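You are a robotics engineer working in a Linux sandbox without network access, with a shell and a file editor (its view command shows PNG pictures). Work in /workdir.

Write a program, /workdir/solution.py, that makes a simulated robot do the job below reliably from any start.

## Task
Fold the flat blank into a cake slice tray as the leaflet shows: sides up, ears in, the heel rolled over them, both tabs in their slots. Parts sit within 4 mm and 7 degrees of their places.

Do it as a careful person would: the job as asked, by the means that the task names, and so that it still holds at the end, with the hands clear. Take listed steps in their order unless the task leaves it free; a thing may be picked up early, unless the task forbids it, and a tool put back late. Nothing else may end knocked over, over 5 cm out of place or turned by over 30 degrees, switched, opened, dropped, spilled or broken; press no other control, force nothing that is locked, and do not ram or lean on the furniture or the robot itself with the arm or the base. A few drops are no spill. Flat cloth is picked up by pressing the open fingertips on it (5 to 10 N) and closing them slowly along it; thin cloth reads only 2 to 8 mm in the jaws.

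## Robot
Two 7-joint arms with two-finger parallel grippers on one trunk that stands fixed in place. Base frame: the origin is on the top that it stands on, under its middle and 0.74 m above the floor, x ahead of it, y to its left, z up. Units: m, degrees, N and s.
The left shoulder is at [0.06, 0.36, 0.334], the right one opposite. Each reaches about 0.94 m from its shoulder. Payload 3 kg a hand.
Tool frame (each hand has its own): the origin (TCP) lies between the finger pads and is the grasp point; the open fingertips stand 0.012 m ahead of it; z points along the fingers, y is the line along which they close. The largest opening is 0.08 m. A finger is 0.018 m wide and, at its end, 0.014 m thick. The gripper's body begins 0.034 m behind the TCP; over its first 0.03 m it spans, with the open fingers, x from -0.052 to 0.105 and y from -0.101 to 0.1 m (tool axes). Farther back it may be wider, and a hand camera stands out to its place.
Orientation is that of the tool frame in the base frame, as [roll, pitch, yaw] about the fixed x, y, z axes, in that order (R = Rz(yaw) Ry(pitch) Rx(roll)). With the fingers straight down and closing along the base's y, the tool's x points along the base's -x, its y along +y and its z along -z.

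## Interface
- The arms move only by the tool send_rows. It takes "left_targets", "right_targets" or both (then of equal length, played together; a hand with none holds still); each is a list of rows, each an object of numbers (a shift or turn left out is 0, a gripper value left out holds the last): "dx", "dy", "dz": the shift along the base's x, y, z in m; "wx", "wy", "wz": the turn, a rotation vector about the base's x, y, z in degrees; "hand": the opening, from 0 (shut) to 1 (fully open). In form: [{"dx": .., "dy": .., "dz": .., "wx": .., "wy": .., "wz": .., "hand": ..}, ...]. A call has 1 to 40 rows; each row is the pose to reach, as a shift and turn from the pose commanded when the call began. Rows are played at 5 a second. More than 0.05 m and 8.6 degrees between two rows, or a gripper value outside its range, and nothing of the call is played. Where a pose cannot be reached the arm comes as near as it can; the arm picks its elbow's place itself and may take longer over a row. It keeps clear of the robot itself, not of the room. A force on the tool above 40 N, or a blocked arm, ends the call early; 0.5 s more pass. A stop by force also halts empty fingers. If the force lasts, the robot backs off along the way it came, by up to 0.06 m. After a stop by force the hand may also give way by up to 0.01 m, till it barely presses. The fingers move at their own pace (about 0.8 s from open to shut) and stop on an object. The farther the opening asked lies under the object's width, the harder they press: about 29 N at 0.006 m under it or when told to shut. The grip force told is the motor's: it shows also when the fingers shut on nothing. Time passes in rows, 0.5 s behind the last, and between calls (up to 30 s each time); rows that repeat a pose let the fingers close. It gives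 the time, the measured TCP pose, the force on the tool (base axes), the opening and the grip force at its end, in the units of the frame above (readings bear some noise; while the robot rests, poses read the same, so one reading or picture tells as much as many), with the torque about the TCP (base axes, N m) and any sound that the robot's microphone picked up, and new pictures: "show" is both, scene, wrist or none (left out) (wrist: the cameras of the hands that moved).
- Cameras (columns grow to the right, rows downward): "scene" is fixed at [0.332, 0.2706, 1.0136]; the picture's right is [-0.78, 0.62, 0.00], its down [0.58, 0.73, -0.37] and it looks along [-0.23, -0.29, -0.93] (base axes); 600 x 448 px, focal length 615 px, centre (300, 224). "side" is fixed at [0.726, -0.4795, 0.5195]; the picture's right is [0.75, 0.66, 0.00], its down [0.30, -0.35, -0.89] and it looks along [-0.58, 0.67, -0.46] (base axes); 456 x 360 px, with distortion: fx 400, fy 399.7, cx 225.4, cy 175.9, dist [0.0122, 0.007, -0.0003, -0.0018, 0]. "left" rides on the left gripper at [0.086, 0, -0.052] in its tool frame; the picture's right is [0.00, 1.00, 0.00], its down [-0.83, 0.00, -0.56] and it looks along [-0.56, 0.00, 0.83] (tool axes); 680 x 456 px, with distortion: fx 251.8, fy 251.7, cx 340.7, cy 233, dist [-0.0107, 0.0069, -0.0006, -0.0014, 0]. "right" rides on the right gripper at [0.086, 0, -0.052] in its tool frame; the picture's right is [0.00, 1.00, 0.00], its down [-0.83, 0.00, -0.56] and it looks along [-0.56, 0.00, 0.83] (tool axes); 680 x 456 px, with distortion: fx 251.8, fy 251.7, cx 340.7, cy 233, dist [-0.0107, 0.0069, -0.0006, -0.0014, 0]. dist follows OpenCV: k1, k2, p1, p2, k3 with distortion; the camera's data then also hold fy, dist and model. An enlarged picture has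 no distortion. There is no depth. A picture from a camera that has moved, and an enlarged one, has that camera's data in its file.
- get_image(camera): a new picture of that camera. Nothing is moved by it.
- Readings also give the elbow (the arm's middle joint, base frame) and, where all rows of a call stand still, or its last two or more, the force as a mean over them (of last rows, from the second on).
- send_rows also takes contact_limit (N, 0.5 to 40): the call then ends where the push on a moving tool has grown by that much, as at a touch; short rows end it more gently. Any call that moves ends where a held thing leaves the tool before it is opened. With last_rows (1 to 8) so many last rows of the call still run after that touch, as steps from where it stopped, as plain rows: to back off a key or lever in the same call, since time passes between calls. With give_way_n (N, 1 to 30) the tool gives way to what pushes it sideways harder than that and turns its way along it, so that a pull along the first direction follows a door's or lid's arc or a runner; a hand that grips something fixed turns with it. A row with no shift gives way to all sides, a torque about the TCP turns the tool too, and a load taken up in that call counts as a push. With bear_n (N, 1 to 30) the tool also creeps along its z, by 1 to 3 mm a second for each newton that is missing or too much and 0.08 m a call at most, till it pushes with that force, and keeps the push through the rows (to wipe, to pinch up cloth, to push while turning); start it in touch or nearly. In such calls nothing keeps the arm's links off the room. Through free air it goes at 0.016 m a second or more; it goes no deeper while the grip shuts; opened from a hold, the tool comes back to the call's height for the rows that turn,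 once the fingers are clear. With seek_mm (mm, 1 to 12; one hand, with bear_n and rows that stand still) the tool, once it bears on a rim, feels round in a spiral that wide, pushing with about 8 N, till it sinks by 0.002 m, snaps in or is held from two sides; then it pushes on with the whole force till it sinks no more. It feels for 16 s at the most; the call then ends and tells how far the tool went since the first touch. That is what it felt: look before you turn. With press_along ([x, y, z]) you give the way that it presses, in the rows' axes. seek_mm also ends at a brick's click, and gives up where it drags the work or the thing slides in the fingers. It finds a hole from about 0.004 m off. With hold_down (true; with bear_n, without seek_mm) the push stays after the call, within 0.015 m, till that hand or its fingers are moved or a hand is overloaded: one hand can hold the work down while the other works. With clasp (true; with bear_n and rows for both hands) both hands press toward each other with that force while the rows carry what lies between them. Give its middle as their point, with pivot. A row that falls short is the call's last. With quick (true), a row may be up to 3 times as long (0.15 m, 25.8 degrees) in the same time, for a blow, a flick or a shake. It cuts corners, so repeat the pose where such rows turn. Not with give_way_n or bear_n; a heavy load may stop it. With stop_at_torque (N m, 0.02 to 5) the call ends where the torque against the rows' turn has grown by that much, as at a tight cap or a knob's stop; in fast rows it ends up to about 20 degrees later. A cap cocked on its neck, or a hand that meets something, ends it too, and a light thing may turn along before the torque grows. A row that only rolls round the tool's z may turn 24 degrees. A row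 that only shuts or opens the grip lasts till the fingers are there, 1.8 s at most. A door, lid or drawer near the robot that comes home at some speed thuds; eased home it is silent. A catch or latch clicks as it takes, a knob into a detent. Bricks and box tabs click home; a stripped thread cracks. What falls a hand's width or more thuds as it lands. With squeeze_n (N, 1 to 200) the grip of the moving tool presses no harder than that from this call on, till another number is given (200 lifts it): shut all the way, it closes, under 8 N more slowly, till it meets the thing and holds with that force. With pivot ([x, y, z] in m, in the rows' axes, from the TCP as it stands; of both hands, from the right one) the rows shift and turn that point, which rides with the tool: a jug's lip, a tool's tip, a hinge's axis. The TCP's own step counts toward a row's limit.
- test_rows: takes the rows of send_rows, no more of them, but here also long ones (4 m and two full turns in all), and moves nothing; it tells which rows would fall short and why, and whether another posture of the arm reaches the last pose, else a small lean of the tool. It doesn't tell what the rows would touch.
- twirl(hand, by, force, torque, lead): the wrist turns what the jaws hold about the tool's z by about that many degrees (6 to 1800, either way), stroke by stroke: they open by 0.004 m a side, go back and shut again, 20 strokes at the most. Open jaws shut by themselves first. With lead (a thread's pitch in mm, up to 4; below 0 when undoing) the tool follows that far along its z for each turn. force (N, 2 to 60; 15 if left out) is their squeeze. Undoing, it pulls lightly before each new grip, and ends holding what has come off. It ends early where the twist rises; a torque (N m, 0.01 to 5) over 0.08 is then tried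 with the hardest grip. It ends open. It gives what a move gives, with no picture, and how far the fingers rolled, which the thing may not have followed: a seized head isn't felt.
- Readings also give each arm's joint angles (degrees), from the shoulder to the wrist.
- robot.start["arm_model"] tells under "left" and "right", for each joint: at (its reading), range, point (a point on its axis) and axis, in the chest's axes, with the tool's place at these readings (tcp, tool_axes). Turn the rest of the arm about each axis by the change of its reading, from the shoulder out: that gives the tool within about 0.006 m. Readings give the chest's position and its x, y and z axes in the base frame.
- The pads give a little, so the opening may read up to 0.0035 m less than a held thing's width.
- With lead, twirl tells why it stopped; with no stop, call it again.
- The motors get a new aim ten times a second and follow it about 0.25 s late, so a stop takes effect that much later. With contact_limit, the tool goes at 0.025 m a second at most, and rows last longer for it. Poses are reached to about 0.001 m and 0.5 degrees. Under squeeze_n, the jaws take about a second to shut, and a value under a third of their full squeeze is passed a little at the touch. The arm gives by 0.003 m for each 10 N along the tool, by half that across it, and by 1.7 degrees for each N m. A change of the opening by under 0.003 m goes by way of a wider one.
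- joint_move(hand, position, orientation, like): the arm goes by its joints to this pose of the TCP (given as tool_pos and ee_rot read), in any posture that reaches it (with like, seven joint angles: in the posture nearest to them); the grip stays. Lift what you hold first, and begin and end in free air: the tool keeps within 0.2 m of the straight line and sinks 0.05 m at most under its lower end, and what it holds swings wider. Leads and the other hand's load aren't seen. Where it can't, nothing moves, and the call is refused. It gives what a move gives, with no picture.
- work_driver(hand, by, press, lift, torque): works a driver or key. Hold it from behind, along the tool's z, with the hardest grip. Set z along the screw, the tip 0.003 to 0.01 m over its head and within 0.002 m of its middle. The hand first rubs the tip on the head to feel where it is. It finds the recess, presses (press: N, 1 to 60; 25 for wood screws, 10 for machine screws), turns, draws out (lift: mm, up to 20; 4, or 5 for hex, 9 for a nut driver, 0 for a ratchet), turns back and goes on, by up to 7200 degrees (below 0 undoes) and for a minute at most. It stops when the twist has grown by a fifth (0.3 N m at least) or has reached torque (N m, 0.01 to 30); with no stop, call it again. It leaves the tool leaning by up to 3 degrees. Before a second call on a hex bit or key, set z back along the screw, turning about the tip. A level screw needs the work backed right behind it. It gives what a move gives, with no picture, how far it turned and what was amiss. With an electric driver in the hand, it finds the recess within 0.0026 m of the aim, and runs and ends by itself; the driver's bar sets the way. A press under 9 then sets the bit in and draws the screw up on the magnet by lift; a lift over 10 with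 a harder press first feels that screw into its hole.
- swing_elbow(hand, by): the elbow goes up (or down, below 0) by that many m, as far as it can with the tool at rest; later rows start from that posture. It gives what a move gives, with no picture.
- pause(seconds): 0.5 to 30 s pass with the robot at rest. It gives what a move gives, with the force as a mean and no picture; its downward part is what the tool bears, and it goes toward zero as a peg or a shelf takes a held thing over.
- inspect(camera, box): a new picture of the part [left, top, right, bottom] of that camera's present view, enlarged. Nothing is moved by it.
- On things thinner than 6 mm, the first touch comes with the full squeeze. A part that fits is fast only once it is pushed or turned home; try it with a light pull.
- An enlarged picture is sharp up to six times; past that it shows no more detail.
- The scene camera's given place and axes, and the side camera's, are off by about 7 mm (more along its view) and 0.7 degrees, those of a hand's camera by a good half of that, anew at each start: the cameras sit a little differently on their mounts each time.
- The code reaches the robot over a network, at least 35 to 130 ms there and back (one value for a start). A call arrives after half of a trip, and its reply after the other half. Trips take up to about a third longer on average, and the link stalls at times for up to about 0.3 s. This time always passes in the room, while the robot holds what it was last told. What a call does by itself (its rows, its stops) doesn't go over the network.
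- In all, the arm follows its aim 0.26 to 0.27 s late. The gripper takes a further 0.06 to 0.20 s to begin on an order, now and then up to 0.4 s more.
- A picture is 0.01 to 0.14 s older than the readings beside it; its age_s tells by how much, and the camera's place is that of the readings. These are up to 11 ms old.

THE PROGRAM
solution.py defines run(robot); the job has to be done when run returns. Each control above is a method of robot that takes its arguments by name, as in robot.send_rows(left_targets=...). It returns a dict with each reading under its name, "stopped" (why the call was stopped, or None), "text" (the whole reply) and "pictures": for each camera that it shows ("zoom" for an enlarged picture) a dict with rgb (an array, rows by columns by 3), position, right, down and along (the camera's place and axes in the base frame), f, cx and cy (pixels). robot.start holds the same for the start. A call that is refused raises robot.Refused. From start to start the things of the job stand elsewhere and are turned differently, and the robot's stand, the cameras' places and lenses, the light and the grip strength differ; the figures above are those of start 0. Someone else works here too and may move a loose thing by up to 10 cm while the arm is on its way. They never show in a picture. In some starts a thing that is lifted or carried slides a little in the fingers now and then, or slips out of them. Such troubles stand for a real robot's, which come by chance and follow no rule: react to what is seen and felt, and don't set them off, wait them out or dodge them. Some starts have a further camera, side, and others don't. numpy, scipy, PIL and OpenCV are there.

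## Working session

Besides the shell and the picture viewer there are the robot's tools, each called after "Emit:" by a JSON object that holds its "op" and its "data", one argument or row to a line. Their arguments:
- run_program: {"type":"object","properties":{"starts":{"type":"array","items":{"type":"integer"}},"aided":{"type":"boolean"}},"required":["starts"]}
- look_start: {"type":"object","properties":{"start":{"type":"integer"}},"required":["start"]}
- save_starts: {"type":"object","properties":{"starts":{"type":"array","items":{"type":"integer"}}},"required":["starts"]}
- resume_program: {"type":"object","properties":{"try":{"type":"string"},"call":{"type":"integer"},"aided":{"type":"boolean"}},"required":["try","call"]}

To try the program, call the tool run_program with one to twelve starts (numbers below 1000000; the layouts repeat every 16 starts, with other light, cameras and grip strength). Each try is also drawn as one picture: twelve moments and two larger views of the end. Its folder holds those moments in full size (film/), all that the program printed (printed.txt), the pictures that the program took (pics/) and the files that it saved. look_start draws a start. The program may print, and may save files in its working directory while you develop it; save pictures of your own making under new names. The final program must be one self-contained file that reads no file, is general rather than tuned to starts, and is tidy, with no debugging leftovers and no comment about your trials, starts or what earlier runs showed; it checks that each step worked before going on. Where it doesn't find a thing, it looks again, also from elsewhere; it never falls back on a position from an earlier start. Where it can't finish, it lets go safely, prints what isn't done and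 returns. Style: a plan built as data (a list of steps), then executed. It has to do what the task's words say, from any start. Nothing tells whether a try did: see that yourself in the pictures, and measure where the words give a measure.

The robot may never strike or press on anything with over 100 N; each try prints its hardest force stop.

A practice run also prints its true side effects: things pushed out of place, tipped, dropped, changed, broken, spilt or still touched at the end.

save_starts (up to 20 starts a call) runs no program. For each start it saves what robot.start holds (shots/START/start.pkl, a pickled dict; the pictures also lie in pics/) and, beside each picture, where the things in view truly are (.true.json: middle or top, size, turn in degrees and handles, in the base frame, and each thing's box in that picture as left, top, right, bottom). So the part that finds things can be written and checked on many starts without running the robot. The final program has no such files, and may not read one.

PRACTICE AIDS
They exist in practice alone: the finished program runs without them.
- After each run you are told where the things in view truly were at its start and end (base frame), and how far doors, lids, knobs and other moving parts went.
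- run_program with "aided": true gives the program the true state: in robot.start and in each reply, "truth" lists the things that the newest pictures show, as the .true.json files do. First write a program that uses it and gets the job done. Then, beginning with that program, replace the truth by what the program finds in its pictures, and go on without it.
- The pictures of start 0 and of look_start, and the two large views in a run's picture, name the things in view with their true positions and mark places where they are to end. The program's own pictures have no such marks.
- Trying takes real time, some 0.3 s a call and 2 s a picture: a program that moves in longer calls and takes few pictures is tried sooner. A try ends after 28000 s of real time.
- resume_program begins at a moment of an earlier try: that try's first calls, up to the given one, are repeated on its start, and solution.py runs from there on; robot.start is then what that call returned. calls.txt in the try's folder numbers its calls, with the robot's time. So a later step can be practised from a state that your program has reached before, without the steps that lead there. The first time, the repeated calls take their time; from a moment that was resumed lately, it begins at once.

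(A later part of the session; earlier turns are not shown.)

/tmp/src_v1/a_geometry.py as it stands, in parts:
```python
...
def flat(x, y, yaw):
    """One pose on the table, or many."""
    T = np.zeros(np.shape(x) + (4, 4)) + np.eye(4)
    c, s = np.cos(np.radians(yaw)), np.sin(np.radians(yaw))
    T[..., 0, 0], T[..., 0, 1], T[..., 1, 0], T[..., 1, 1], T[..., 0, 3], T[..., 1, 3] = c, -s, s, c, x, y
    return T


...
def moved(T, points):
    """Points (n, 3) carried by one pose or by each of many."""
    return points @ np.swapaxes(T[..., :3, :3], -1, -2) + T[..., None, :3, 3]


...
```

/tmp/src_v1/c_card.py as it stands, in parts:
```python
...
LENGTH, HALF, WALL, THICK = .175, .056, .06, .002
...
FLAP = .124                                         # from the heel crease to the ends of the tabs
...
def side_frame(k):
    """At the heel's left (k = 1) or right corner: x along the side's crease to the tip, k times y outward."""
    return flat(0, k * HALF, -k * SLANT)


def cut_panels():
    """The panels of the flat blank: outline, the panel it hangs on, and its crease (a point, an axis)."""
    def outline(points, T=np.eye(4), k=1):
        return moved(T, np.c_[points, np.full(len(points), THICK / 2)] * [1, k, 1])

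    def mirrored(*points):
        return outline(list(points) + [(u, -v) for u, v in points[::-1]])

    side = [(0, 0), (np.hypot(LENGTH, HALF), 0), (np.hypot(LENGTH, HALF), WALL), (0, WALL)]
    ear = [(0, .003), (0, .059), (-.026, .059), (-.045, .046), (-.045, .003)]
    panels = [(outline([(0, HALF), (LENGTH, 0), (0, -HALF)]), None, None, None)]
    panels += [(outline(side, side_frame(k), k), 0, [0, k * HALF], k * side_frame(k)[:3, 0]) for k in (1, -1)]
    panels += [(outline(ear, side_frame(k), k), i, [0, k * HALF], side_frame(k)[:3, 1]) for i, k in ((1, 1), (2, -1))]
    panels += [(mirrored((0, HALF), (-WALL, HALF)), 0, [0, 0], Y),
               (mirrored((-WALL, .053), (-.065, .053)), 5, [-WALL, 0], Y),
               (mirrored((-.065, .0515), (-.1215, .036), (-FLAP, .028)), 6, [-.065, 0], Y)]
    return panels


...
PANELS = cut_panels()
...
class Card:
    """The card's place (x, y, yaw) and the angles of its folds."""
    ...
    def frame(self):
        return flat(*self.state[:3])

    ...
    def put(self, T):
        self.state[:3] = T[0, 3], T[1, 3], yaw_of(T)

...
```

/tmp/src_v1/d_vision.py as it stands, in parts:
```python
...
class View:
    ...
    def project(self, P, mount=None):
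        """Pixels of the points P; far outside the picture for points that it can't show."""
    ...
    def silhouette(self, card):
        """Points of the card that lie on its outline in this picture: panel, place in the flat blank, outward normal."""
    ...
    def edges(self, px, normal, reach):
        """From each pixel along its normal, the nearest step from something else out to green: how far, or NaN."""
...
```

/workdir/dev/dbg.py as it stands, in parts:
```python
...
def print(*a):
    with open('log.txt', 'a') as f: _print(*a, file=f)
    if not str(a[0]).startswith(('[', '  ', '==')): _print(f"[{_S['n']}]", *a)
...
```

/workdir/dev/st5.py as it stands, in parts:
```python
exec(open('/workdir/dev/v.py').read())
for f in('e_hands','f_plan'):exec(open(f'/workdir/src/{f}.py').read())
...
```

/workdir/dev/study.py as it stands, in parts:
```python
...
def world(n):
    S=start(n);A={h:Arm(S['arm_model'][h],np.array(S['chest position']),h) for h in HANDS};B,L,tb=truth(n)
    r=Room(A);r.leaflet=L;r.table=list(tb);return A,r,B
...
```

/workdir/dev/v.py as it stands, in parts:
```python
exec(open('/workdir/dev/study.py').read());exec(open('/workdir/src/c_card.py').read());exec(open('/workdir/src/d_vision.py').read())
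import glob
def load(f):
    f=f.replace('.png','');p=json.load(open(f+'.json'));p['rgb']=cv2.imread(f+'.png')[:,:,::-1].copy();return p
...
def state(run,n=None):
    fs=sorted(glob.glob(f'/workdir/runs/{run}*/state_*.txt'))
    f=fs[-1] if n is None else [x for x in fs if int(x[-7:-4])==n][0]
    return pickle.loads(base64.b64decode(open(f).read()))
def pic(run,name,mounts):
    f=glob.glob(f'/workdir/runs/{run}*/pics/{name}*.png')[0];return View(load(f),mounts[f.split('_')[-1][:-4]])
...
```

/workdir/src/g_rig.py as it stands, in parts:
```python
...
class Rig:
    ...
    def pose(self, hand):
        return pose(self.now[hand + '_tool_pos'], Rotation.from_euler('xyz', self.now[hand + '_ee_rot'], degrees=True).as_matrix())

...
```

View /workdir/view/a.png

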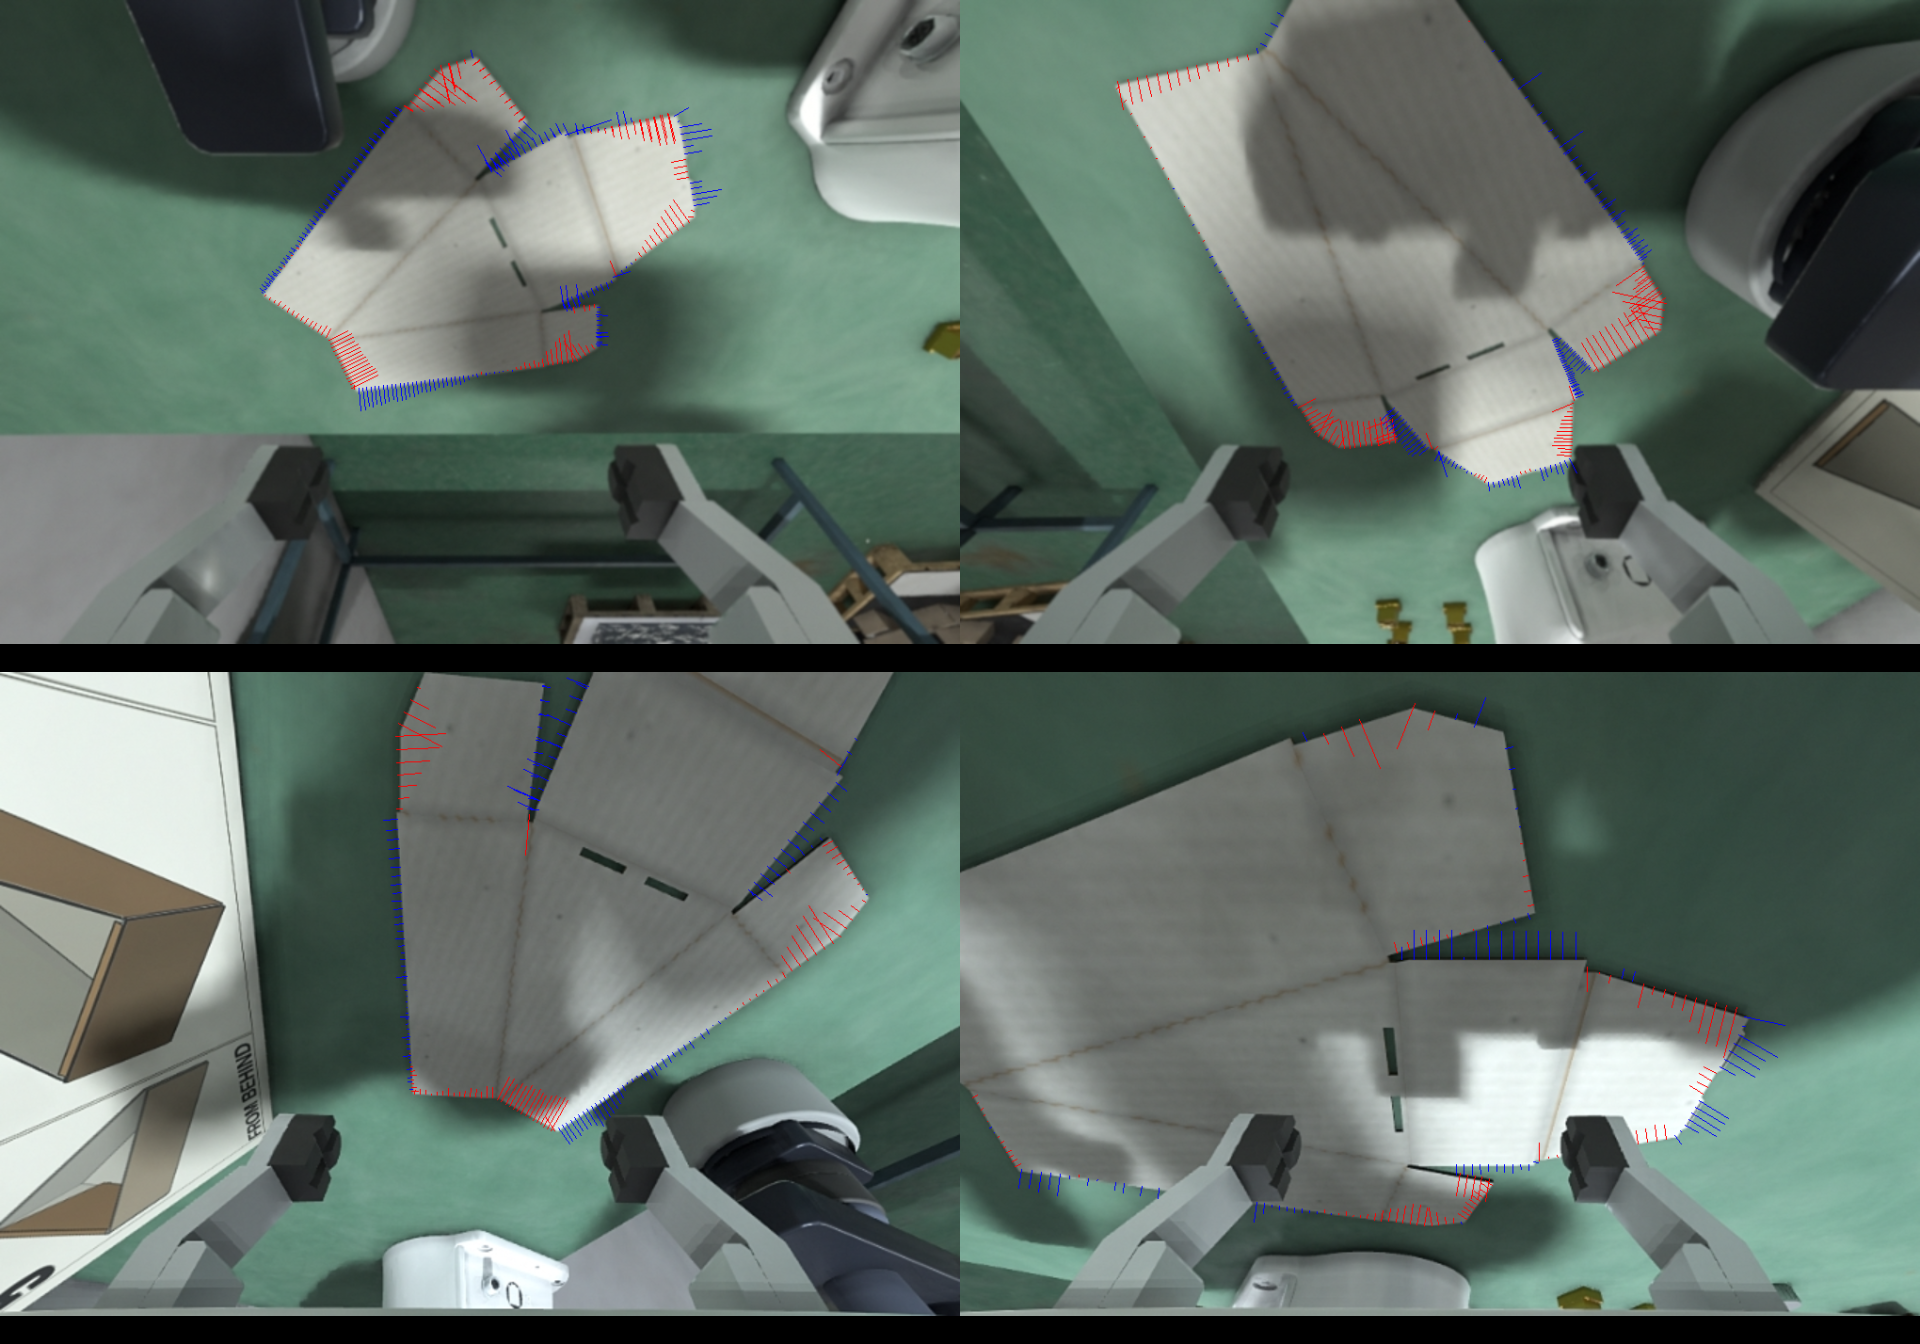

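```bash
cd /workdir; python3 - <<'E'
import json
for t in json.load(open('shots/0/pics/000_scene.true.json'))['things']:
    print({k:v for k,v in t.items() if k!='box'})
E
cat > /tmp/s.py <<'E'
exec(open('/workdir/dev/v.py').read())
K=np.array([1000,1000,1000,1,1,1])
ims=[]
for run,n in (('056_start0','016'),('056_start1','026'),('056_start1','070'),('056_start1','013')):
    st=state(run);v=pic(run,n,st['mounts']);c=Card([0,0,0]);c.put(world(int(run[9:]))[2])
    if n=='070': c=Card([.2560,-.2436,129]);v.mount=np.array([3.98,-2.75,-5.21,0.41,-0.59,0.14])/K
    s=3000;u,w=np.meshgrid(np.arange(-.13,.2,1/s),np.arange(.125,-.125,-1/s))
    px=v.project(moved(c.frame,np.stack([u,w,u*0+.002],-1).reshape(-1,3))).reshape(*u.shape,2).astype(np.float32)
    im=cv2.remap(v.rgb[:,:,::-1].astype(np.uint8),px[...,0],px[...,1],cv2.INTER_CUBIC)
    for o,*_ in PANELS: cv2.polylines(im,[np.int32(np.c_[(o[:,0]+.13)*s,(.125-o[:,1])*s]*16)],True,(0,0,255),1,cv2.LINE_AA,4)
    ims.append(im)
cv2.imwrite('view/a.png',np.vstack([np.hstack(ims[:2]),np.hstack(ims[2:])]))
E
python3 /tmp/s.py
```

```text
{'name': 'cake slice blank', 'centre': [0.193, 0.028, 0.001], 'size': [0.112, 0.175, 0.002], 'yaw': -153.0, 'tilt': 0, 'foot_top_z': [0.0, 0.002]}
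{'name': 'letter k block', 'centre': [0.23, 0.48, 0.012], 'size': [0.021, 0.028, 0.023], 'yaw': 98.0, 'tilt': 0, 'foot_top_z': [0.0, 0.023]}
{'name': 'cake slice blank left ear', 'centre': [0.229, 0.157, 0.001], 'handles': [[0.215, 0.17, 0.001]], 'moves': 'turns', 'axis': [0.99, 0.17, 0.0], 'pivot': [0.234, 0.134, 0.001], 'now': -0.0, 'shut_open': [107.0, 0.0]}
{'name': 'cake slice blank left side', 'centre': [0.249, 0.045, 0.001], 'moves': 'turns', 'axis': [0.17, -0.99, 0.0], 'pivot': [0.22, 0.04, 0.001], 'now': -0.0, 'shut_open': [90.0, 0.0]}
{'name': 'letter b block', 'centre': [0.22, 0.55, 0.012], 'size': [0.018, 0.028, 0.023], 'yaw': 84.0, 'tilt': 0, 'foot_top_z': [0.0, 0.023]}
```

View /workdir/view/a.png

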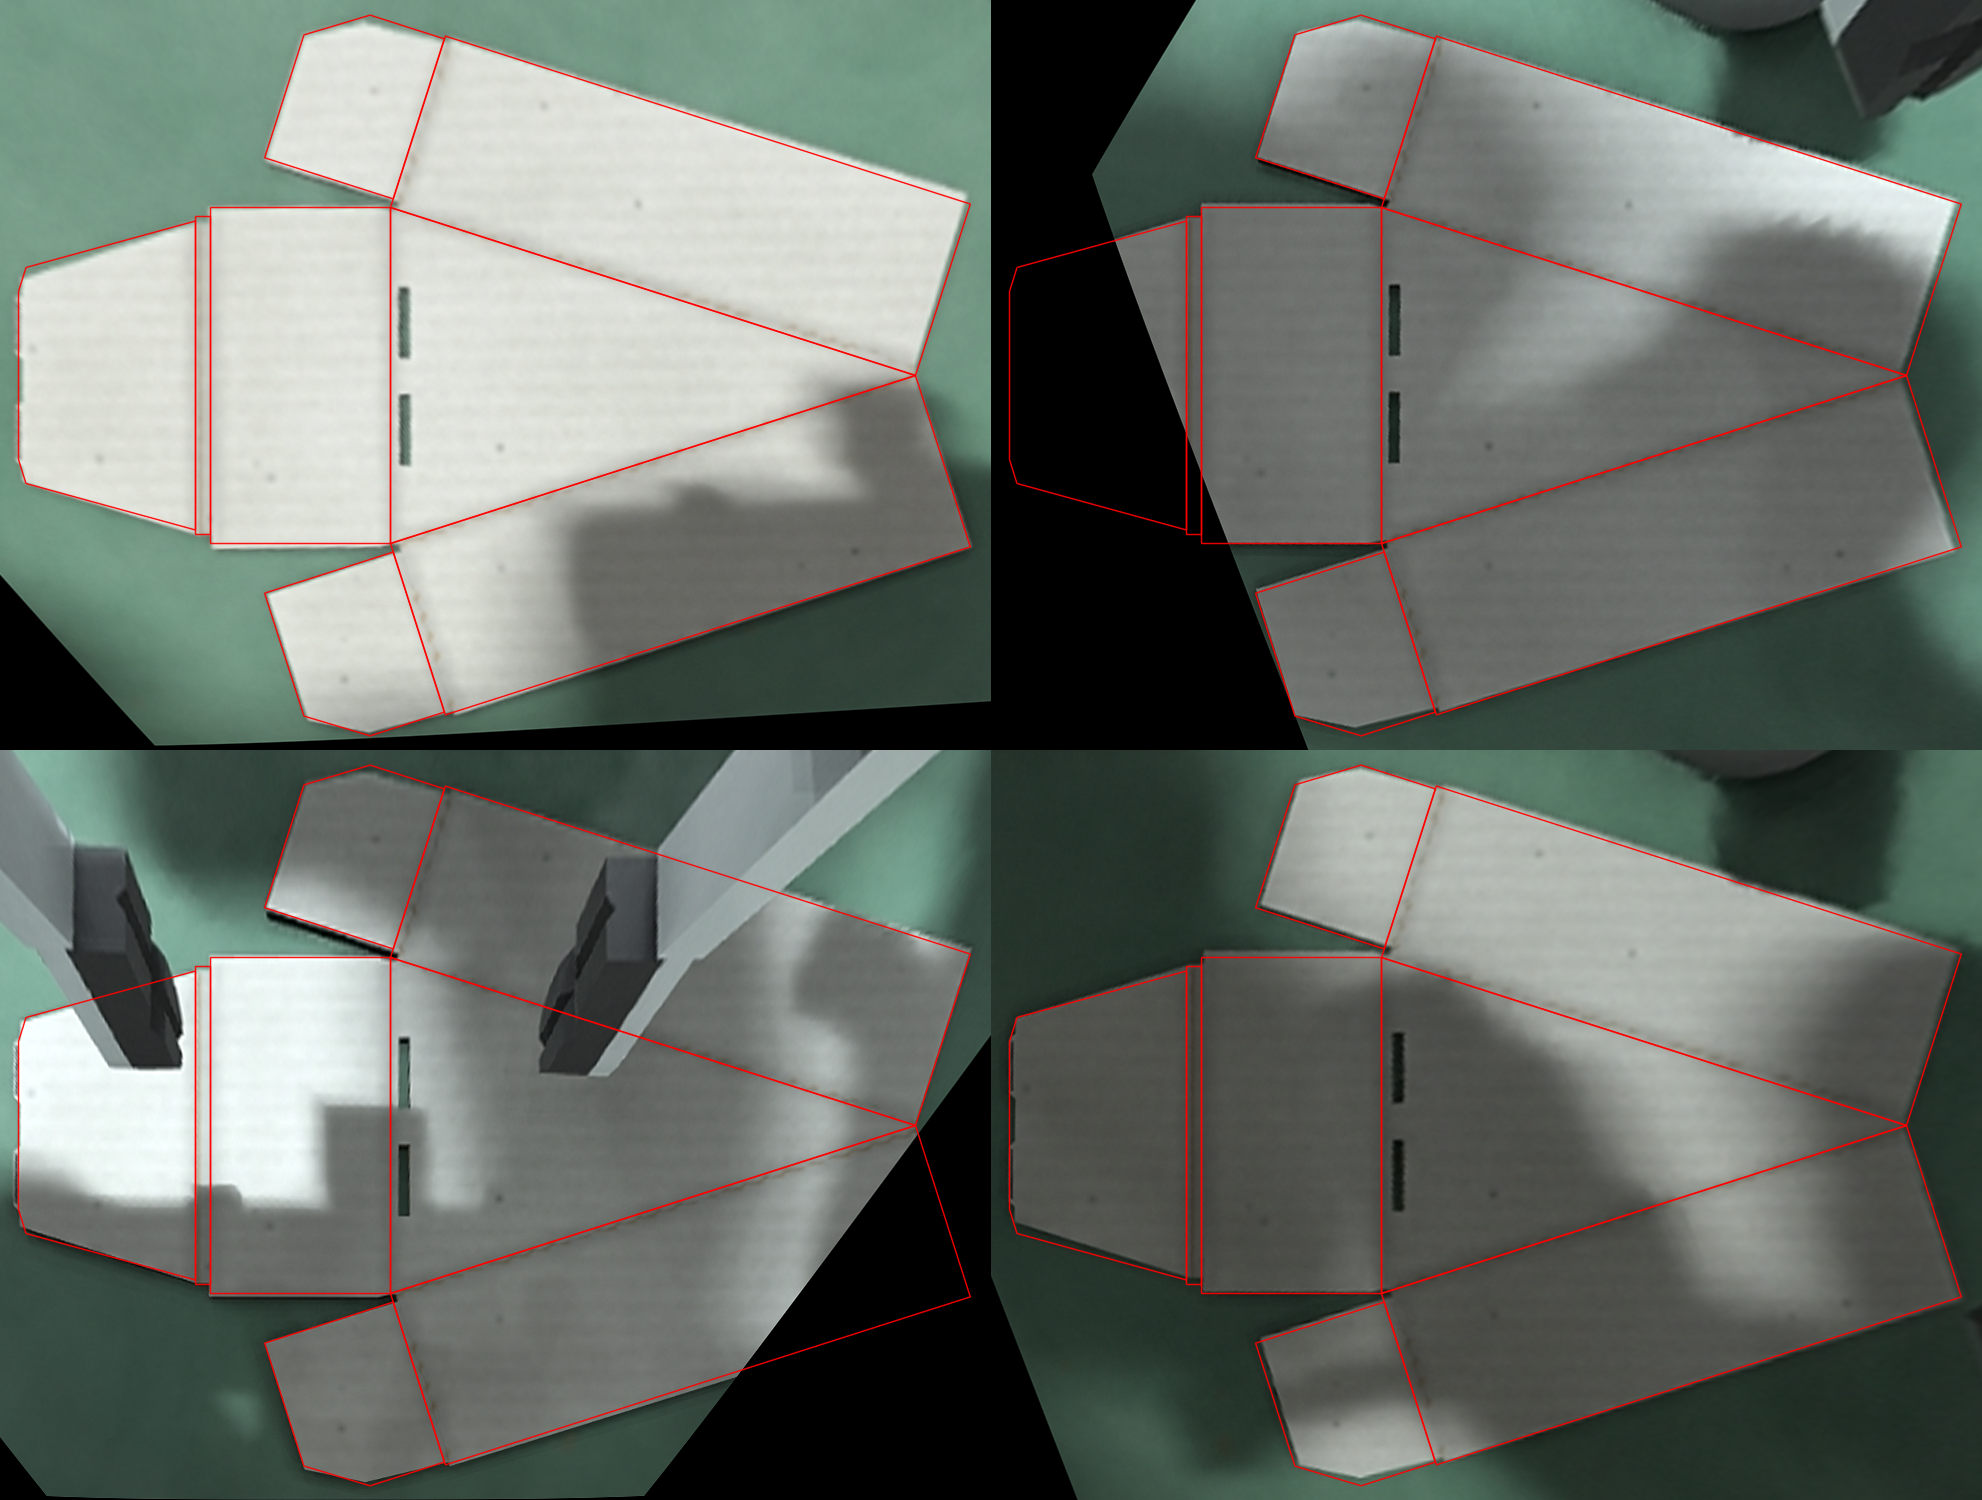

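```bash
cd /workdir; cat > /tmp/s.py <<'E'
exec(open('/workdir/dev/v.py').read())
from scipy.optimize import least_squares
K=np.array([1000,1000,1000,1,1,1]);H=np.hypot(LENGTH,HALF)*1000
names='x0 L0 L1 W0 W1 eb et ec ecx ex ey hw0 hw1 hl i0 i1 il'.split()
p=np.array([0,H,H,60,60,3,59,59,-26,-45,46,56,56,60,51.5,36,121.5])
def panels(p):
    x0,L0,L1,W0,W1,eb,et,ec,ecx,ex,ey,hw0,hw1,hl,i0,i1,il=p/1000
    def outline(points, T=np.eye(4), k=1): return moved(T, np.c_[points, np.full(len(points), THICK / 2)] * [1, k, 1])
    def mirrored(*points): return outline(list(points) + [(u, -v) for u, v in points[::-1]])
    side=[(0,0),(L0,0),(L1,W1),(0,W0)];ear=[(0,eb),(0,et),(ecx,ec),(ex,ey),(ex,eb)]
    o=[PANELS[0][0]]+[outline(side,side_frame(k),k) for k in (1,-1)]+[outline(ear,side_frame(k),k) for k in (1,-1)]
    return o+[mirrored((0,hw0),(-hl,hw1)),mirrored((-hl,.053),(-.065,.053)),mirrored((-.065,i0),(-il,i1))]
data=[]
for run in ('043_start7','056_start0','056_start1','056_start3','056_start5'):
    st=state(run);fs=[os.path.basename(f)[:3] for f in sorted(glob.glob(f'runs/{run}/pics/*.png')) if ('left' in f or 'right' in f) and '000' not in f][:6]
    B=world(int(run[9:]))[2];c=Card([0,0,0]);c.put(B)
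    data.append((c,[pic(run,n,st['mounts']) for n in fs],st['mounts'],c.state[:3].copy()))
def edgeidx(o,P):
    a=o[:,:2];b=np.roll(a,-1,0);e=b-a;t=np.clip(((P[:,None,:2]-a)*e).sum(-1)/(e*e).sum(-1),0,1);d=np.linalg.norm(a+t[...,None]*e-P[:,None,:2],axis=-1);j=d.argmin(1);return j,t[np.arange(len(P)),j]
for reach in (8,5,4,3):
    O=panels(p)
    for i in range(8): PANELS[i]=(O[i],)+PANELS[i][1:]
    M=[]
    for d,(c,views,mounts,_) in enumerate(data):
        for v in views:
            panel,P,n=v.silhouette(c);px=v.project(moved(c.frame,P));off=v.edges(px,n,reach);ok=~np.isnan(off)&~((panel==7)&(P[:,0]<-.1205)&(np.abs(P[:,1])>.005))
            panel,P,n,aim=panel[ok],P[ok],n[ok],(px+off[:,None]*n)[ok];base=np.cumsum([0]+[len(o) for o in O]);A=np.zeros(len(P),int);Bi=A.copy();t=np.zeros(len(P))
            for i in set(panel): j,tt=edgeidx(O[i],P[panel==i]);A[panel==i]=base[i]+j;Bi[panel==i]=base[i]+(j+1)%len(O[i]);t[panel==i]=tt
            M.append((d,v,A,Bi,t,P[:,2],n,aim))
    x=np.r_[p,np.concatenate([np.r_[c.state[:3]*[1000,1000,1],m['left']*K,m['right']*K] for c,_,m,_ in data])]
    def res(x):
        V=np.vstack(panels(x[:len(p)]));out=[]
        for (c,_,m,t0),y in zip(data,x[len(p):].reshape(-1,15)):
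            c.state[:3]=y[:3]/[1000,1000,1];m['left'][:]=y[3:9]/K;m['right'][:]=y[9:]/K;out.append(y[3:]/([4]*3+[.4]*3+[4]*3+[.4]*3))
        for d,v,A,Bi,t,z,n,aim in M:
            P=V[A]*(1-t[:,None])+V[Bi]*t[:,None];P[:,2]=z;out.append(((v.project(moved(data[d][0].frame,P))-aim)*n).sum(1))
        out.append((x[:len(p)]-p)*.3);return np.concatenate(out)
    r=least_squares(res,x,loss='cauchy',f_scale=reach/3,max_nfev=12);res(r.x);p=r.x[:len(p)]
    print(dict(zip(names,p.round(1).tolist())),np.sqrt(np.mean(r.fun**2)).round(2))
for c,_,m,t0 in data: print((c.frame@[.0875,0,0,1]-flat(*t0)@[.0875,0,0,1])[:2]*1000,c.state[2]-t0[2],m['left']*K,m['right']*K)
E
time python3 /tmp/s.py
```

```text
{'x0': 0.0, 'L0': 185.7, 'L1': 185.4, 'W0': 61.7, 'W1': 62.6, 'eb': 3.9, 'et': 60.1, 'ec': 58.3, 'ecx': -24.6, 'ex': -43.0, 'ey': 48.3, 'hw0': 57.2, 'hw1': 57.1, 'hl': 58.9, 'i0': 52.0, 'i1': 34.2, 'il': 121.5} 0.5
{'x0': 0.0, 'L0': 184.4, 'L1': 184.1, 'W0': 61.3, 'W1': 62.2, 'eb': 3.5, 'et': 59.7, 'ec': 57.9, 'ecx': -26.3, 'ex': -44.2, 'ey': 47.9, 'hw0': 57.3, 'hw1': 57.2, 'hl': 60.0, 'i0': 52.3, 'i1': 34.1, 'il': 122.9} 0.51
{'x0': 0.0, 'L0': 183.7, 'L1': 183.4, 'W0': 61.1, 'W1': 62.1, 'eb': 3.2, 'et': 59.5, 'ec': 57.7, 'ecx': -27.3, 'ex': -45.1, 'ey': 47.6, 'hw0': 57.2, 'hw1': 57.1, 'hl': 60.8, 'i0': 52.6, 'i1': 34.2, 'il': 123.8} 0.5
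{'x0': 0.0, 'L0': 183.9, 'L1': 183.7, 'W0': 61.2, 'W1': 62.1, 'eb': 3.3, 'et': 59.7, 'ec': 57.7, 'ecx': -27.1, 'ex': -44.9, 'ey': 47.7, 'hw0': 57.3, 'hw1': 57.2, 'hl': 60.6, 'i0': 52.6, 'i1': 34.1, 'il': 123.7} 0.47
[-0.918  0.003] -0.2349293712665883 [ 4.415 -3.923 -3.443  0.544 -0.328 -0.144] [ 2.657 -5.802 -1.503  0.243 -0.152  0.671]
[0.189 0.156] 0.8904594119446898 [-0.778 -0.569  3.341 -0.414  0.726 -0.425] [ 1.984 -1.035  1.779  0.055  0.348 -0.533]
[-0.795 -0.115] 0.1452815577275004 [  0.959  -3.921 -13.586   0.477   0.35   -0.34 ] [ 2.7   -2.451 -6.495  0.238 -0.001 -0.562]
[1.126 0.667] -0.6667277010091368 [ 2.746 -2.253  2.702  0.531 -0.331  0.721] [ 3.772  2.34   3.309 -0.274 -0.173  0.918]
[-0.503 -0.271] 0.5741234049048956 [-0.869 -1.807 -3.719 -0.036 -0.265 -0.573] [-6.369  0.805  3.128 -0.078  0.246 -0.776]
real	0m26.139s
user	0m24.608s
sys	0m0.529s
```

```bash
cd /workdir; sed -i "s/^names='x0 /names='bias /; s/out.append(((v.project(moved(data\[d\]\[0\].frame,P))-aim)\*n).sum(1))/out.append(((v.project(moved(data[d][0].frame,P))-aim)*n).sum(1)+x[0])/; s/out.append(y\[3:\]\/(\[4\]\*3+\[.4\]\*3+\[4\]\*3+\[.4\]\*3))/out.append(y[3:]\/([4]*3+[.4]*3+[4]*3+[.4]*3));out+=[(c.frame@[.0875,0,0,1]-flat(*t0)@[.0875,0,0,1])[:2]*1000,c.state[2:3]-t0[2]]*8/; s/max_nfev=12/max_nfev=25/; s/(8,5,4,3)/(8,5,4,3,3)/" /tmp/s.py; time python3 /tmp/s.py
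```

```text
{'bias': -0.1, 'L0': 183.8, 'L1': 183.5, 'W0': 61.2, 'W1': 62.1, 'eb': 3.2, 'et': 59.6, 'ec': 57.8, 'ecx': -26.6, 'ex': -45.0, 'ey': 47.7, 'hw0': 57.3, 'hw1': 57.2, 'hl': 61.0, 'i0': 52.6, 'i1': 34.3, 'il': 123.7} 0.51
{'bias': -0.1, 'L0': 183.6, 'L1': 183.4, 'W0': 61.1, 'W1': 62.0, 'eb': 3.2, 'et': 59.5, 'ec': 57.6, 'ecx': -27.3, 'ex': -45.2, 'ey': 47.6, 'hw0': 57.3, 'hw1': 57.2, 'hl': 60.9, 'i0': 52.7, 'i1': 34.2, 'il': 123.9} 0.47
{'bias': -0.1, 'L0': 183.7, 'L1': 183.5, 'W0': 61.2, 'W1': 62.1, 'eb': 3.2, 'et': 59.6, 'ec': 57.7, 'ecx': -27.3, 'ex': -45.2, 'ey': 47.6, 'hw0': 57.3, 'hw1': 57.3, 'hl': 61.0, 'i0': 52.7, 'i1': 34.2, 'il': 123.9} 0.49
{'bias': -0.1, 'L0': 183.8, 'L1': 183.5, 'W0': 61.2, 'W1': 62.1, 'eb': 3.1, 'et': 59.7, 'ec': 57.7, 'ecx': -27.5, 'ex': -45.3, 'ey': 47.7, 'hw0': 57.5, 'hw1': 57.3, 'hl': 61.0, 'i0': 52.8, 'i1': 34.2, 'il': 124.1} 0.46
{'bias': -0.0, 'L0': 183.7, 'L1': 183.5, 'W0': 61.2, 'W1': 62.1, 'eb': 3.2, 'et': 59.6, 'ec': 57.7, 'ecx': -27.4, 'ex': -45.2, 'ey': 47.7, 'hw0': 57.3, 'hw1': 57.2, 'hl': 60.9, 'i0': 52.7, 'i1': 34.2, 'il': 124.1} 0.46
[-0.678 -0.159] -0.09627401040732053 [ 4.228 -3.981 -3.459  0.534 -0.262 -0.262] [ 2.137 -5.527 -1.55   0.292 -0.035  0.55 ]
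[ 0.321 -0.096] 0.8847545322400947 [-0.843 -0.336  3.317 -0.366  0.737 -0.427] [ 1.885 -1.112  1.722  0.043  0.362 -0.513]
[-0.797  0.128] 0.09194814586751932 [  1.167  -3.992 -13.609   0.465   0.305  -0.309] [ 2.848 -2.413 -6.46   0.249 -0.038 -0.531]
[0.725 0.406] -0.3358245653255665 [ 2.258 -2.357  2.687  0.516 -0.174  0.431] [ 3.296  2.12   3.253 -0.302  0.011  0.625]
[-0.508  0.012] 0.5336766795125669 [-0.61  -1.822 -3.775 -0.034 -0.318 -0.566] [-6.25   0.764  3.025 -0.08   0.211 -0.745]
real	0m27.594s
user	0m26.245s
sys	0m0.413s
```

```bash
cd /workdir; cat > /tmp/t.py <<'E'
exec(open('/workdir/dev/v.py').read())
from collections import defaultdict
D=defaultdict(list)
for n in range(16):
    th={}
    for f in glob.glob(f'shots/{n}/pics/*.true.json'):
        for t in json.load(open(f))['things']: th[t['name']]=t
    t=th['cake slice blank'];B=flat(*t['centre'][:2],t['yaw']+90)@pose([-.0875,0,0])
    for k,t in th.items():
        if k.startswith('cake slice blank '):
            F=B@side_frame(1 if 'left' in k else -1) if 'left' in k or 'right' in k else B
            for key in ('centre','pivot'): D[k[17:],key].append((np.linalg.inv(F)@[*t[key],1])[:2]*1000)
            for h in t.get('handles',[]): D[k[17:],'handle'].append((np.linalg.inv(F)@[*h,1])[:2]*1000)
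for k in sorted(D): print(k,len(D[k]),np.mean(D[k],0).round(1),np.std(D[k],0).round(1))
E
python3 /tmp/t.py; grep -n "bear" runs/056_start3/printed.txt | head -8;  grep -n "bear" runs/056_start5/printed.txt | head -8; grep -n "bear" runs/050*/printed.txt | head
```

```text
('heel wall', 'centre') 5 [-30.5  -0.3] [0.5 0.9]
('heel wall', 'pivot') 5 [-0.5 -0.3] [0.3 0.5]
('inner wall', 'centre') 6 [-92.9  -0.5] [0.3 0.9]
('inner wall', 'handle') 6 [-116.5   -0.4] [0.5 1. ]
('inner wall', 'pivot') 6 [-65.   -0.2] [0.2 0.7]
('left ear', 'centre') 6 [-20.7  29.4] [0.5 0.8]
('left ear', 'handle') 6 [-36.6  17.7] [0.3 0.9]
('left ear', 'pivot') 6 [ 2.3 31.2] [0.8 0.8]
('left side', 'centre') 7 [92.8 31.1] [0.5 0.3]
('left side', 'pivot') 7 [92.9  1.1] [0.5 0.4]
('right ear', 'centre') 9 [-20.7 -29.7] [0.3 0.6]
('right ear', 'handle') 9 [-37.  -25.2] [0.4 0.4]
('right ear', 'pivot') 9 [  2.1 -31.1] [0.4 0.7]
('right side', 'centre') 10 [ 92.5 -31.6] [0.4 0.5]
('right side', 'pivot') 10 [92.6 -1.3] [0.4 0.5]
('wall top', 'centre') 6 [-62.6  -0.5] [0.3 0.8]
('wall top', 'pivot') 6 [-60.   -0.5] [0.3 0.8]
65:  [62] send l n6 bear p 179.8 76.0 0.3 F 2.1 1.6 0.1 g 0.0/19
66:  [63] send l n6 bear p 179.8 75.6 0.3 F 2.5 4.1 -0.3 g 0.0/19
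67:  [64] send l n22 bear p 178.1 70.0 26.1 F 1.5 2.6 0.1 g 0.0/19
68:  [65] send l n22 bear p 172.2 52.1 49.3 F 3.4 2.8 2.2 g 0.0/19
96:  [95] send l n6 bear p 178.6 -76.1 0.3 F 1.8 -4.2 0.8 g 0.0/19
97:  [96] send l n22 bear p 176.7 -70.2 26.1 F 1.2 -2.6 -0.9 g 0.0/18
98:  [97] send l n22 bear p 170.8 -51.7 49.1 F 4.1 -2.9 2.6 g 0.0/18
83:  [79] send r n6 bear p 179.6 75.5 0.1 F 2.8 4.7 1.9 g 0.0/28
84:  [80] send r n22 bear p 177.6 69.4 26.3 F 1.8 1.3 -0.6 g 0.0/28
85:  [81] send r n22 bear p 171.9 51.2 48.8 F 1.7 3.1 2.9 g 0.0/28
112:  [110] send r n6 bear p 178.0 -74.3 0.6 F 3.9 -3.3 -0.7 g 0.0/28
113:  [111] send r n22 bear p 175.8 -68.5 27.0 F 1.5 -3.5 0.3 g 0.0/28
114:  [112] send r n22 bear p 170.1 -50.3 49.6 F 1.3 -2.8 0.5 g 0.0/28
58:  [150] send l n6 bear p -140.0 11.3 0.9 F -4.0 0.3 -0.4 g 0.1
59:  [151] send l n22 bear p -134.2 11.7 29.9 F -3.7 -0.5 0.7 g 0.1
60:  [152] send l n22 bear p -111.8 11.3 53.1 F -2.9 -0.5 1.9 g 0.1
```

```bash
cd /workdir; python3 - <<'E'
p='src/c_card.py'; s=open(p).read()
a=s.index("    side = [(0, 0)"); b=s.index("    return panels")
s=s[:a]+'''    side = [(.002, 0), (.1837, 0), (.1835, .062), (.002, .0612)]
    ear = [(.002, .0032), (.002, .0597), (-.0274, .0577), (-.0452, .0477), (-.0452, .0032)]
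    corner = {k: moved(side_frame(k), np.array([[.002, k * .0012, 0]]))[0, :2] for k in (1, -1)}
    panels = [(outline([(0, HALF), (LENGTH, 0), (0, -HALF)]), None, None, None)]
    panels += [(outline(side, side_frame(k), k), 0, corner[k], k * side_frame(k)[:3, 0]) for k in (1, -1)]
    panels += [(outline(ear, side_frame(k), k), i, corner[k], side_frame(k)[:3, 1]) for i, k in ((1, 1), (2, -1))]
    panels += [(mirrored((0, .0572), (-.0605, .0572)), 0, [0, 0], Y),
               (mirrored((-.0605, .053), (-.065, .053)), 5, [-WALL, 0], Y),
               (mirrored((-.065, .0527), (-FLAP, .0342)), 6, [-.065, 0], Y)]
'''+s[b:]
open(p,'w').write(s)
E
sed -n '/== \[108\]/,/\[133\] fit/p' runs/056_start3/printed.txt | cut -c1-200; python3 dev/m.py 056_start3 3 640 left -8:-4; cp view/a.png view/b.png; ls runs/056_start3/pics | grep png | sed -n 38,56p | tr '\n' ' '
```

```text
== [108] turn the left ear in t 322
[108] setup ears of 1: None t 322
[108] setup ears of 30133: ease 11 merit 8 [0.305 0.01 ] 100 tip left 90 way 0 [[83, 12, -55, 152, -154, -23, 104], [2, 7, 46, 155, -14, 20, 51]] t 348
[108] leg left u 0.165 f 0 steps 16 to [ 0.305 -0.01 ] 100 q [12, 31, 58, 136, -47, 36, 56]
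  [109] send r n3 p -24.6 19.2 89.6 F 0.1 0.2 0.6 g 80.0/0
  [110] join l n0 p 204.9 0.2 89.9 F 0.5 0.3 0.3 g 0.0/20 q [10, 25, 61, 143, -44, 32, 57] dq 2
[111] fit 0.2997 -0.2396 129.9 moved [0.368 0.165] 0.0 folds [56 57 0 0 0 0 0] agree 0.56 [ 0 216 240 0 0 0 0 108] stray 0.00 doubt 0.6 0.6 0.2 | err 0.7 0.0 -0.1 true [58 57 0 0 0 0 0]
  [112] send l n4 p 204.3 0.1 19.2 F -0.6 -0.3 -0.7 g 80.2/0
  [113] send l n5 p 166.6 -0.7 19.1 F 0.7 -0.4 -0.3 g 80.2/0
  [114] send l n5 p 166.5 -0.5 19.3 F 0.9 0.4 0.4 g 16.2/9
  [115] send l n33 p 315.8 -235.1 19.6 F 0.7 -0.4 -0.3 g 16.1/9
[115] setup ears of 1: ease 15 merit 5 [ 0.306 -0.011] 100 tip left 90 way 0 [[-11, 19, 36, 162, -77, 11, 20], [138, 29, -79, 154, 58, 34, -2]] t 382
  [116] join r n0 p -211.8 -25.4 82.2 F 0.4 1.0 0.1 g 80.0/0 q [10, 10, 28, 150, 136, -12, 10] dq 2
  [117] join r n0 p -111.2 -68.6 99.6 F -0.2 -0.1 0.3 g 80.0/0 q [44, 8, 3, 148, 117, 0, 9] dq 1
  [118] join r n0 p -56.5 -75.9 108.9 F 1.0 -0.5 0.2 g 80.0/0 q [69, 9, -17, 147, 100, 7, 9] dq 2
  [119] join r n0 p -29.9 -32.2 83.4 F 0.2 0.7 0.5 g 80.0/0 q [108, 16, -52, 150, 70, 20, 6] dq 4
  [120] join r n0 p -60.1 0.3 90.3 F -0.1 0.8 0.2 g 80.0/0 q [138, 27, -78, 154, 56, 33, -1] dq 2
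[122] fit 0.3046 -0.0098 99.3 moved [1.078 0.713] -0.6 folds [90 90 0 0 0 0 0] agree 0.38 [ 0 28 28 72 48 80 4 120] stray 0.00 doubt 0.2 0.4 0.1 | err -0.7 -1.3 0.3 true [91 90 0 0 0 0 0]
  [123] send l n1 p 165.5 0.5 18.8 F -0.3 0.6 8.0 g 16.1/9
  [124] send l n1 p 165.6 0.4 17.8 F 2.2 -0.5 13.6 g 16.1/9
  [125] send l n1 p 165.4 0.5 17.3 F 1.2 0.3 15.6 g 15.9/12
[127] fit 0.3049 -0.0104 99.2 moved [-0.634 -0.189] -0.1 folds [91 90 0 0 0 0 0] agree 0.47 [ 0 100 28 80 60 80 4 116] stray 0.00 doubt 0.2 0.3 0.1 | err -0.2 -0.9 0.2 true [91 90 0 0 0 0 0]
  [128] send r n6 p -66.4 81.3 41.5 F 0.5 0.1 -0.7 g 80.0/0
  [129] send r n39 p -73.0 37.8 42.6 F 0.9 0.4 0.2 g 80.0/0
  [130] send r n2 p -71.8 37.4 90.6 F -0.2 -0.3 -0.1 g 80.0/0
  [131] send r n2 p -60.2 0.5 88.9 F 0.1 0.8 0.1 g 80.0/0
[133] fit 0.3161 -0.0112 103.5 moved [ -2.55 -10.939] 4.3 folds [91 90 90 0 0 0 0] agree 0.06 [ 0 20 8 0 0 0 0 28] stray 0.38 doubt 2.3 0.9 0.9 | err -0.1 10.1 -9.5 true [92 90 2 5 0 0 0]
/workdir/runs/056_start3 ['130_left.png', '134_left.png', '146_left.png', '152_left.png']
157_right.png 158_left.png 163_scene.png 164_side.png 165_left.png 166_right.png 172_scene.png 173_side.png 175_left.png 178_scene.png 179_side.png 181_right.png 183_scene.png 184_side.png 186_left.png 188_scene.png 189_side.png 191_right.png 
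```

```bash
cd /workdir; grep -l "turn the left ear" runs/04*/printed.txt runs/05[0-4]*/printed.txt; sed -n '/== .* turn the left ear/,/== .* raise/p' runs/050*/printed.txt | cut -c1-200; python3 dev/m.py 056_start3 2 800 film 7:11
```

```text
runs/042_start7/printed.txt
runs/043_start7/printed.txt
runs/044_start7/printed.txt
runs/045_start7/printed.txt
runs/047_start7/printed.txt
runs/048_start7/printed.txt
runs/050_start7/printed.txt
== [99] turn the left ear in t 3
[99] setup ears_ways of 1: ease 0 val -3 [0.423 0.218] -140 tip right -90 [[58, 15, 7, 139, -4, 26, 28], [96, 32, -73, 148, 58, 37, -76]] t 3
[99] setup ears_ways of 30133: ease 14 val 10 [0.403 0.179] -140 tip right -90 [[94, 11, -26, 147, 12, 23, 17], [-9, 7, 27, 154, -9, 21, -24]] t 18
[99] setup ears_ways of 1: ease 0 val -3 [0.423 0.218] -140 tip right -90 [[58, 15, 7, 139, -4, 26, 28], [96, 32, -73, 148, 58, 37, -76]] t 18
[99] leg right u 0.165 f 0 steps 4 to [0.403 0.179] -140 q [81, 20, -16, 132, 11, 29, 15]
  [100] join l n0 p -138.2 -93.0 223.7 F -0.2 -0.4 -0.4 g 79.8 q [-31, -14, 36, 147, -17, 53, -4] dq 1
  [101] join l n0 p -74.2 -123.5 457.8 F 0.4 -0.2 -0.1 g 79.8 q [0, -40, 0, 135, 0, 85, 0] dq 0
  [102] join r n0 p 205.1 0.2 90.3 F 0.2 1.0 -0.5 g 0.0 q [82, 15, -16, 139, 10, 26, 18] dq 1
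[103] fit 0.4215 0.2172 -140.0 moved [ 1.207 -0.34 ] -0.0 folds [58 56 0 0 0 0 0] agree 0.54 stray 0.00 doubt 0.6 0.7 0.2 | err 1.9 -0.2 0.0 true [59 58 0 0 0 0 0]
  [104] send r n4 p 205.5 -0.3 19.4 F -0.7 0.2 -0.2 g 79.9
  [105] send r n6 p 164.8 -0.4 18.9 F -0.3 0.4 -0.1 g 79.9
  [106] send r n5 p 164.8 -0.4 19.3 F 0.6 -0.1 0.9 g 16.0
  [107] send r n7 p 203.3 16.4 19.2 F -1.0 -1.1 0.0 g 16.0
[107] setup ears_ways of 1: ease 14 val 13 [0.403 0.18 ] -140 tip right -90 [[78, 26, -11, 138, 17, 17, 11], [-9, 7, 27, 154, -9, 21, -24]] t 46
  [108] join l n0 p -147.5 -45.5 268.0 F 0.4 -0.3 0.9 g 79.8 q [-4, -16, 13, 144, -5, 53, -12] dq 1
  [109] join l n0 p -59.7 -0.2 89.9 F -0.7 -1.0 -0.3 g 79.8 q [-8, 6, 26, 154, -8, 21, -24] dq 1
[110] fit 0.4052 0.1780 -141.3 moved [-0.815 2.811] -1.3 folds [90 89 0 0 0 0 0] agree 0.49 stray 0.00 doubt 0.2 0.3 0.1 | err -0.1 -0.2 -0.3 true [92 90 0 0 0 0 0] tilt 1
  [111] send r n1 p 165.0 0.6 18.9 F 1.7 -1.0 5.9 g 16.0
  [112] send r n1 p 164.2 0.2 18.8 F 3.5 1.3 10.1 g 16.0
  [113] send r n1 p 164.5 0.2 17.6 F 2.2 -0.6 13.5 g 16.1
  [114] send r n1 p 164.3 0.4 16.6 F 3.3 -0.6 12.6 g 16.0
  [115] send r n1 p 164.3 0.3 15.0 F 3.8 -1.0 11.3 g 15.6
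  [116] send r n1 p 164.2 0.5 14.1 F 1.7 -1.7 13.8 g 15.2
  [117] send r n1 p 163.9 0.6 14.1 F 3.2 -0.6 14.4 g 15.2
  [118] send r n1 p 163.6 0.5 14.1 F 1.8 1.3 16.9 g 15.2
[120] fit 0.4074 0.1792 -141.2 moved [-2.51 0.443] 0.1 folds [91 90 0 0 0 0 0] agree 0.54 stray 0.01 doubt 0.2 0.3 0.1 | err 0.2 0.6 -0.2 true [91 90 0 0 0 0 0]
  [121] send l n6 p -66.9 82.4 42.5 F 0.1 1.2 -0.3 g 79.8
  [122] send l n39 p -71.7 37.5 41.5 F 0.4 0.5 0.1 g 79.8
  [123] send l n2 p -71.6 36.8 89.7 F -0.7 -0.7 0.2 g 79.8
  [124] send l n2 p -59.8 -0.6 89.7 F -0.5 -0.1 0.1 g 79.8
[126] fit 0.4071 0.1802 -140.8 moved [-0.402 -1.025] 0.5 folds [92 92 90 0 0 0 0] agree 0.44 stray 0.00 doubt 0.3 0.3 0.1 | err 1.2 0.4 -0.8 true [92 90 88 0 0 0 0]
== [126] turn the right ear in t 86
[128] fit 0.4070 0.1802 -140.8 moved [ 0.121 -0.008] -0.0 folds [92 92 90 0 0 0 0] agree 0.46 stray 0.00 doubt 0.2 0.3 0.1 | err 1.3 0.4 -0.8 true [92 90 88 0 0 0 0]
  [129] send l n6 p -66.5 -80.4 42.5 F 1.0 -0.3 -0.2 g 79.8
  [130] send l n39 p -71.5 -37.8 41.7 F 0.2 -0.1 0.6 g 79.8
  [131] send l n2 p -71.5 -39.5 89.7 F 0.1 0.2 0.3 g 79.8
  [132] send l n2 p -61.1 1.0 90.0 F 0.3 -0.5 0.2 g 79.8
[134] fit 0.4093 0.1774 -142.2 moved [-0.012 3.611] -1.4 folds [92 92 90 90 0 0 0] agree 0.43 stray 0.00 doubt 0.3 0.3 0.1 | err 1.4 0.5 -0.2 true [92 90 88 88 0 0 0]
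== [134] raise the heel wall t 113
/workdir/runs/056_start3 ['07_176s.png', '08_227s.png', '09_275s.png', '10_300s.png']
```

```bash
cd /workdir; python3 - <<'E'
import cv2,numpy as np,glob
fs=sorted(glob.glob('runs/056_start3/pics/1[45]*.png'))[-6:];print(fs)
ims=[cv2.imread(f) for f in fs]
cv2.imwrite('view/b.png',np.vstack([np.hstack(ims[i:i+2]) for i in (0,2,4)]))
E
```

```text
['runs/056_start3/pics/145_right.png', 'runs/056_start3/pics/146_left.png', 'runs/056_start3/pics/151_right.png', 'runs/056_start3/pics/152_left.png', 'runs/056_start3/pics/157_right.png', 'runs/056_start3/pics/158_left.png']
```

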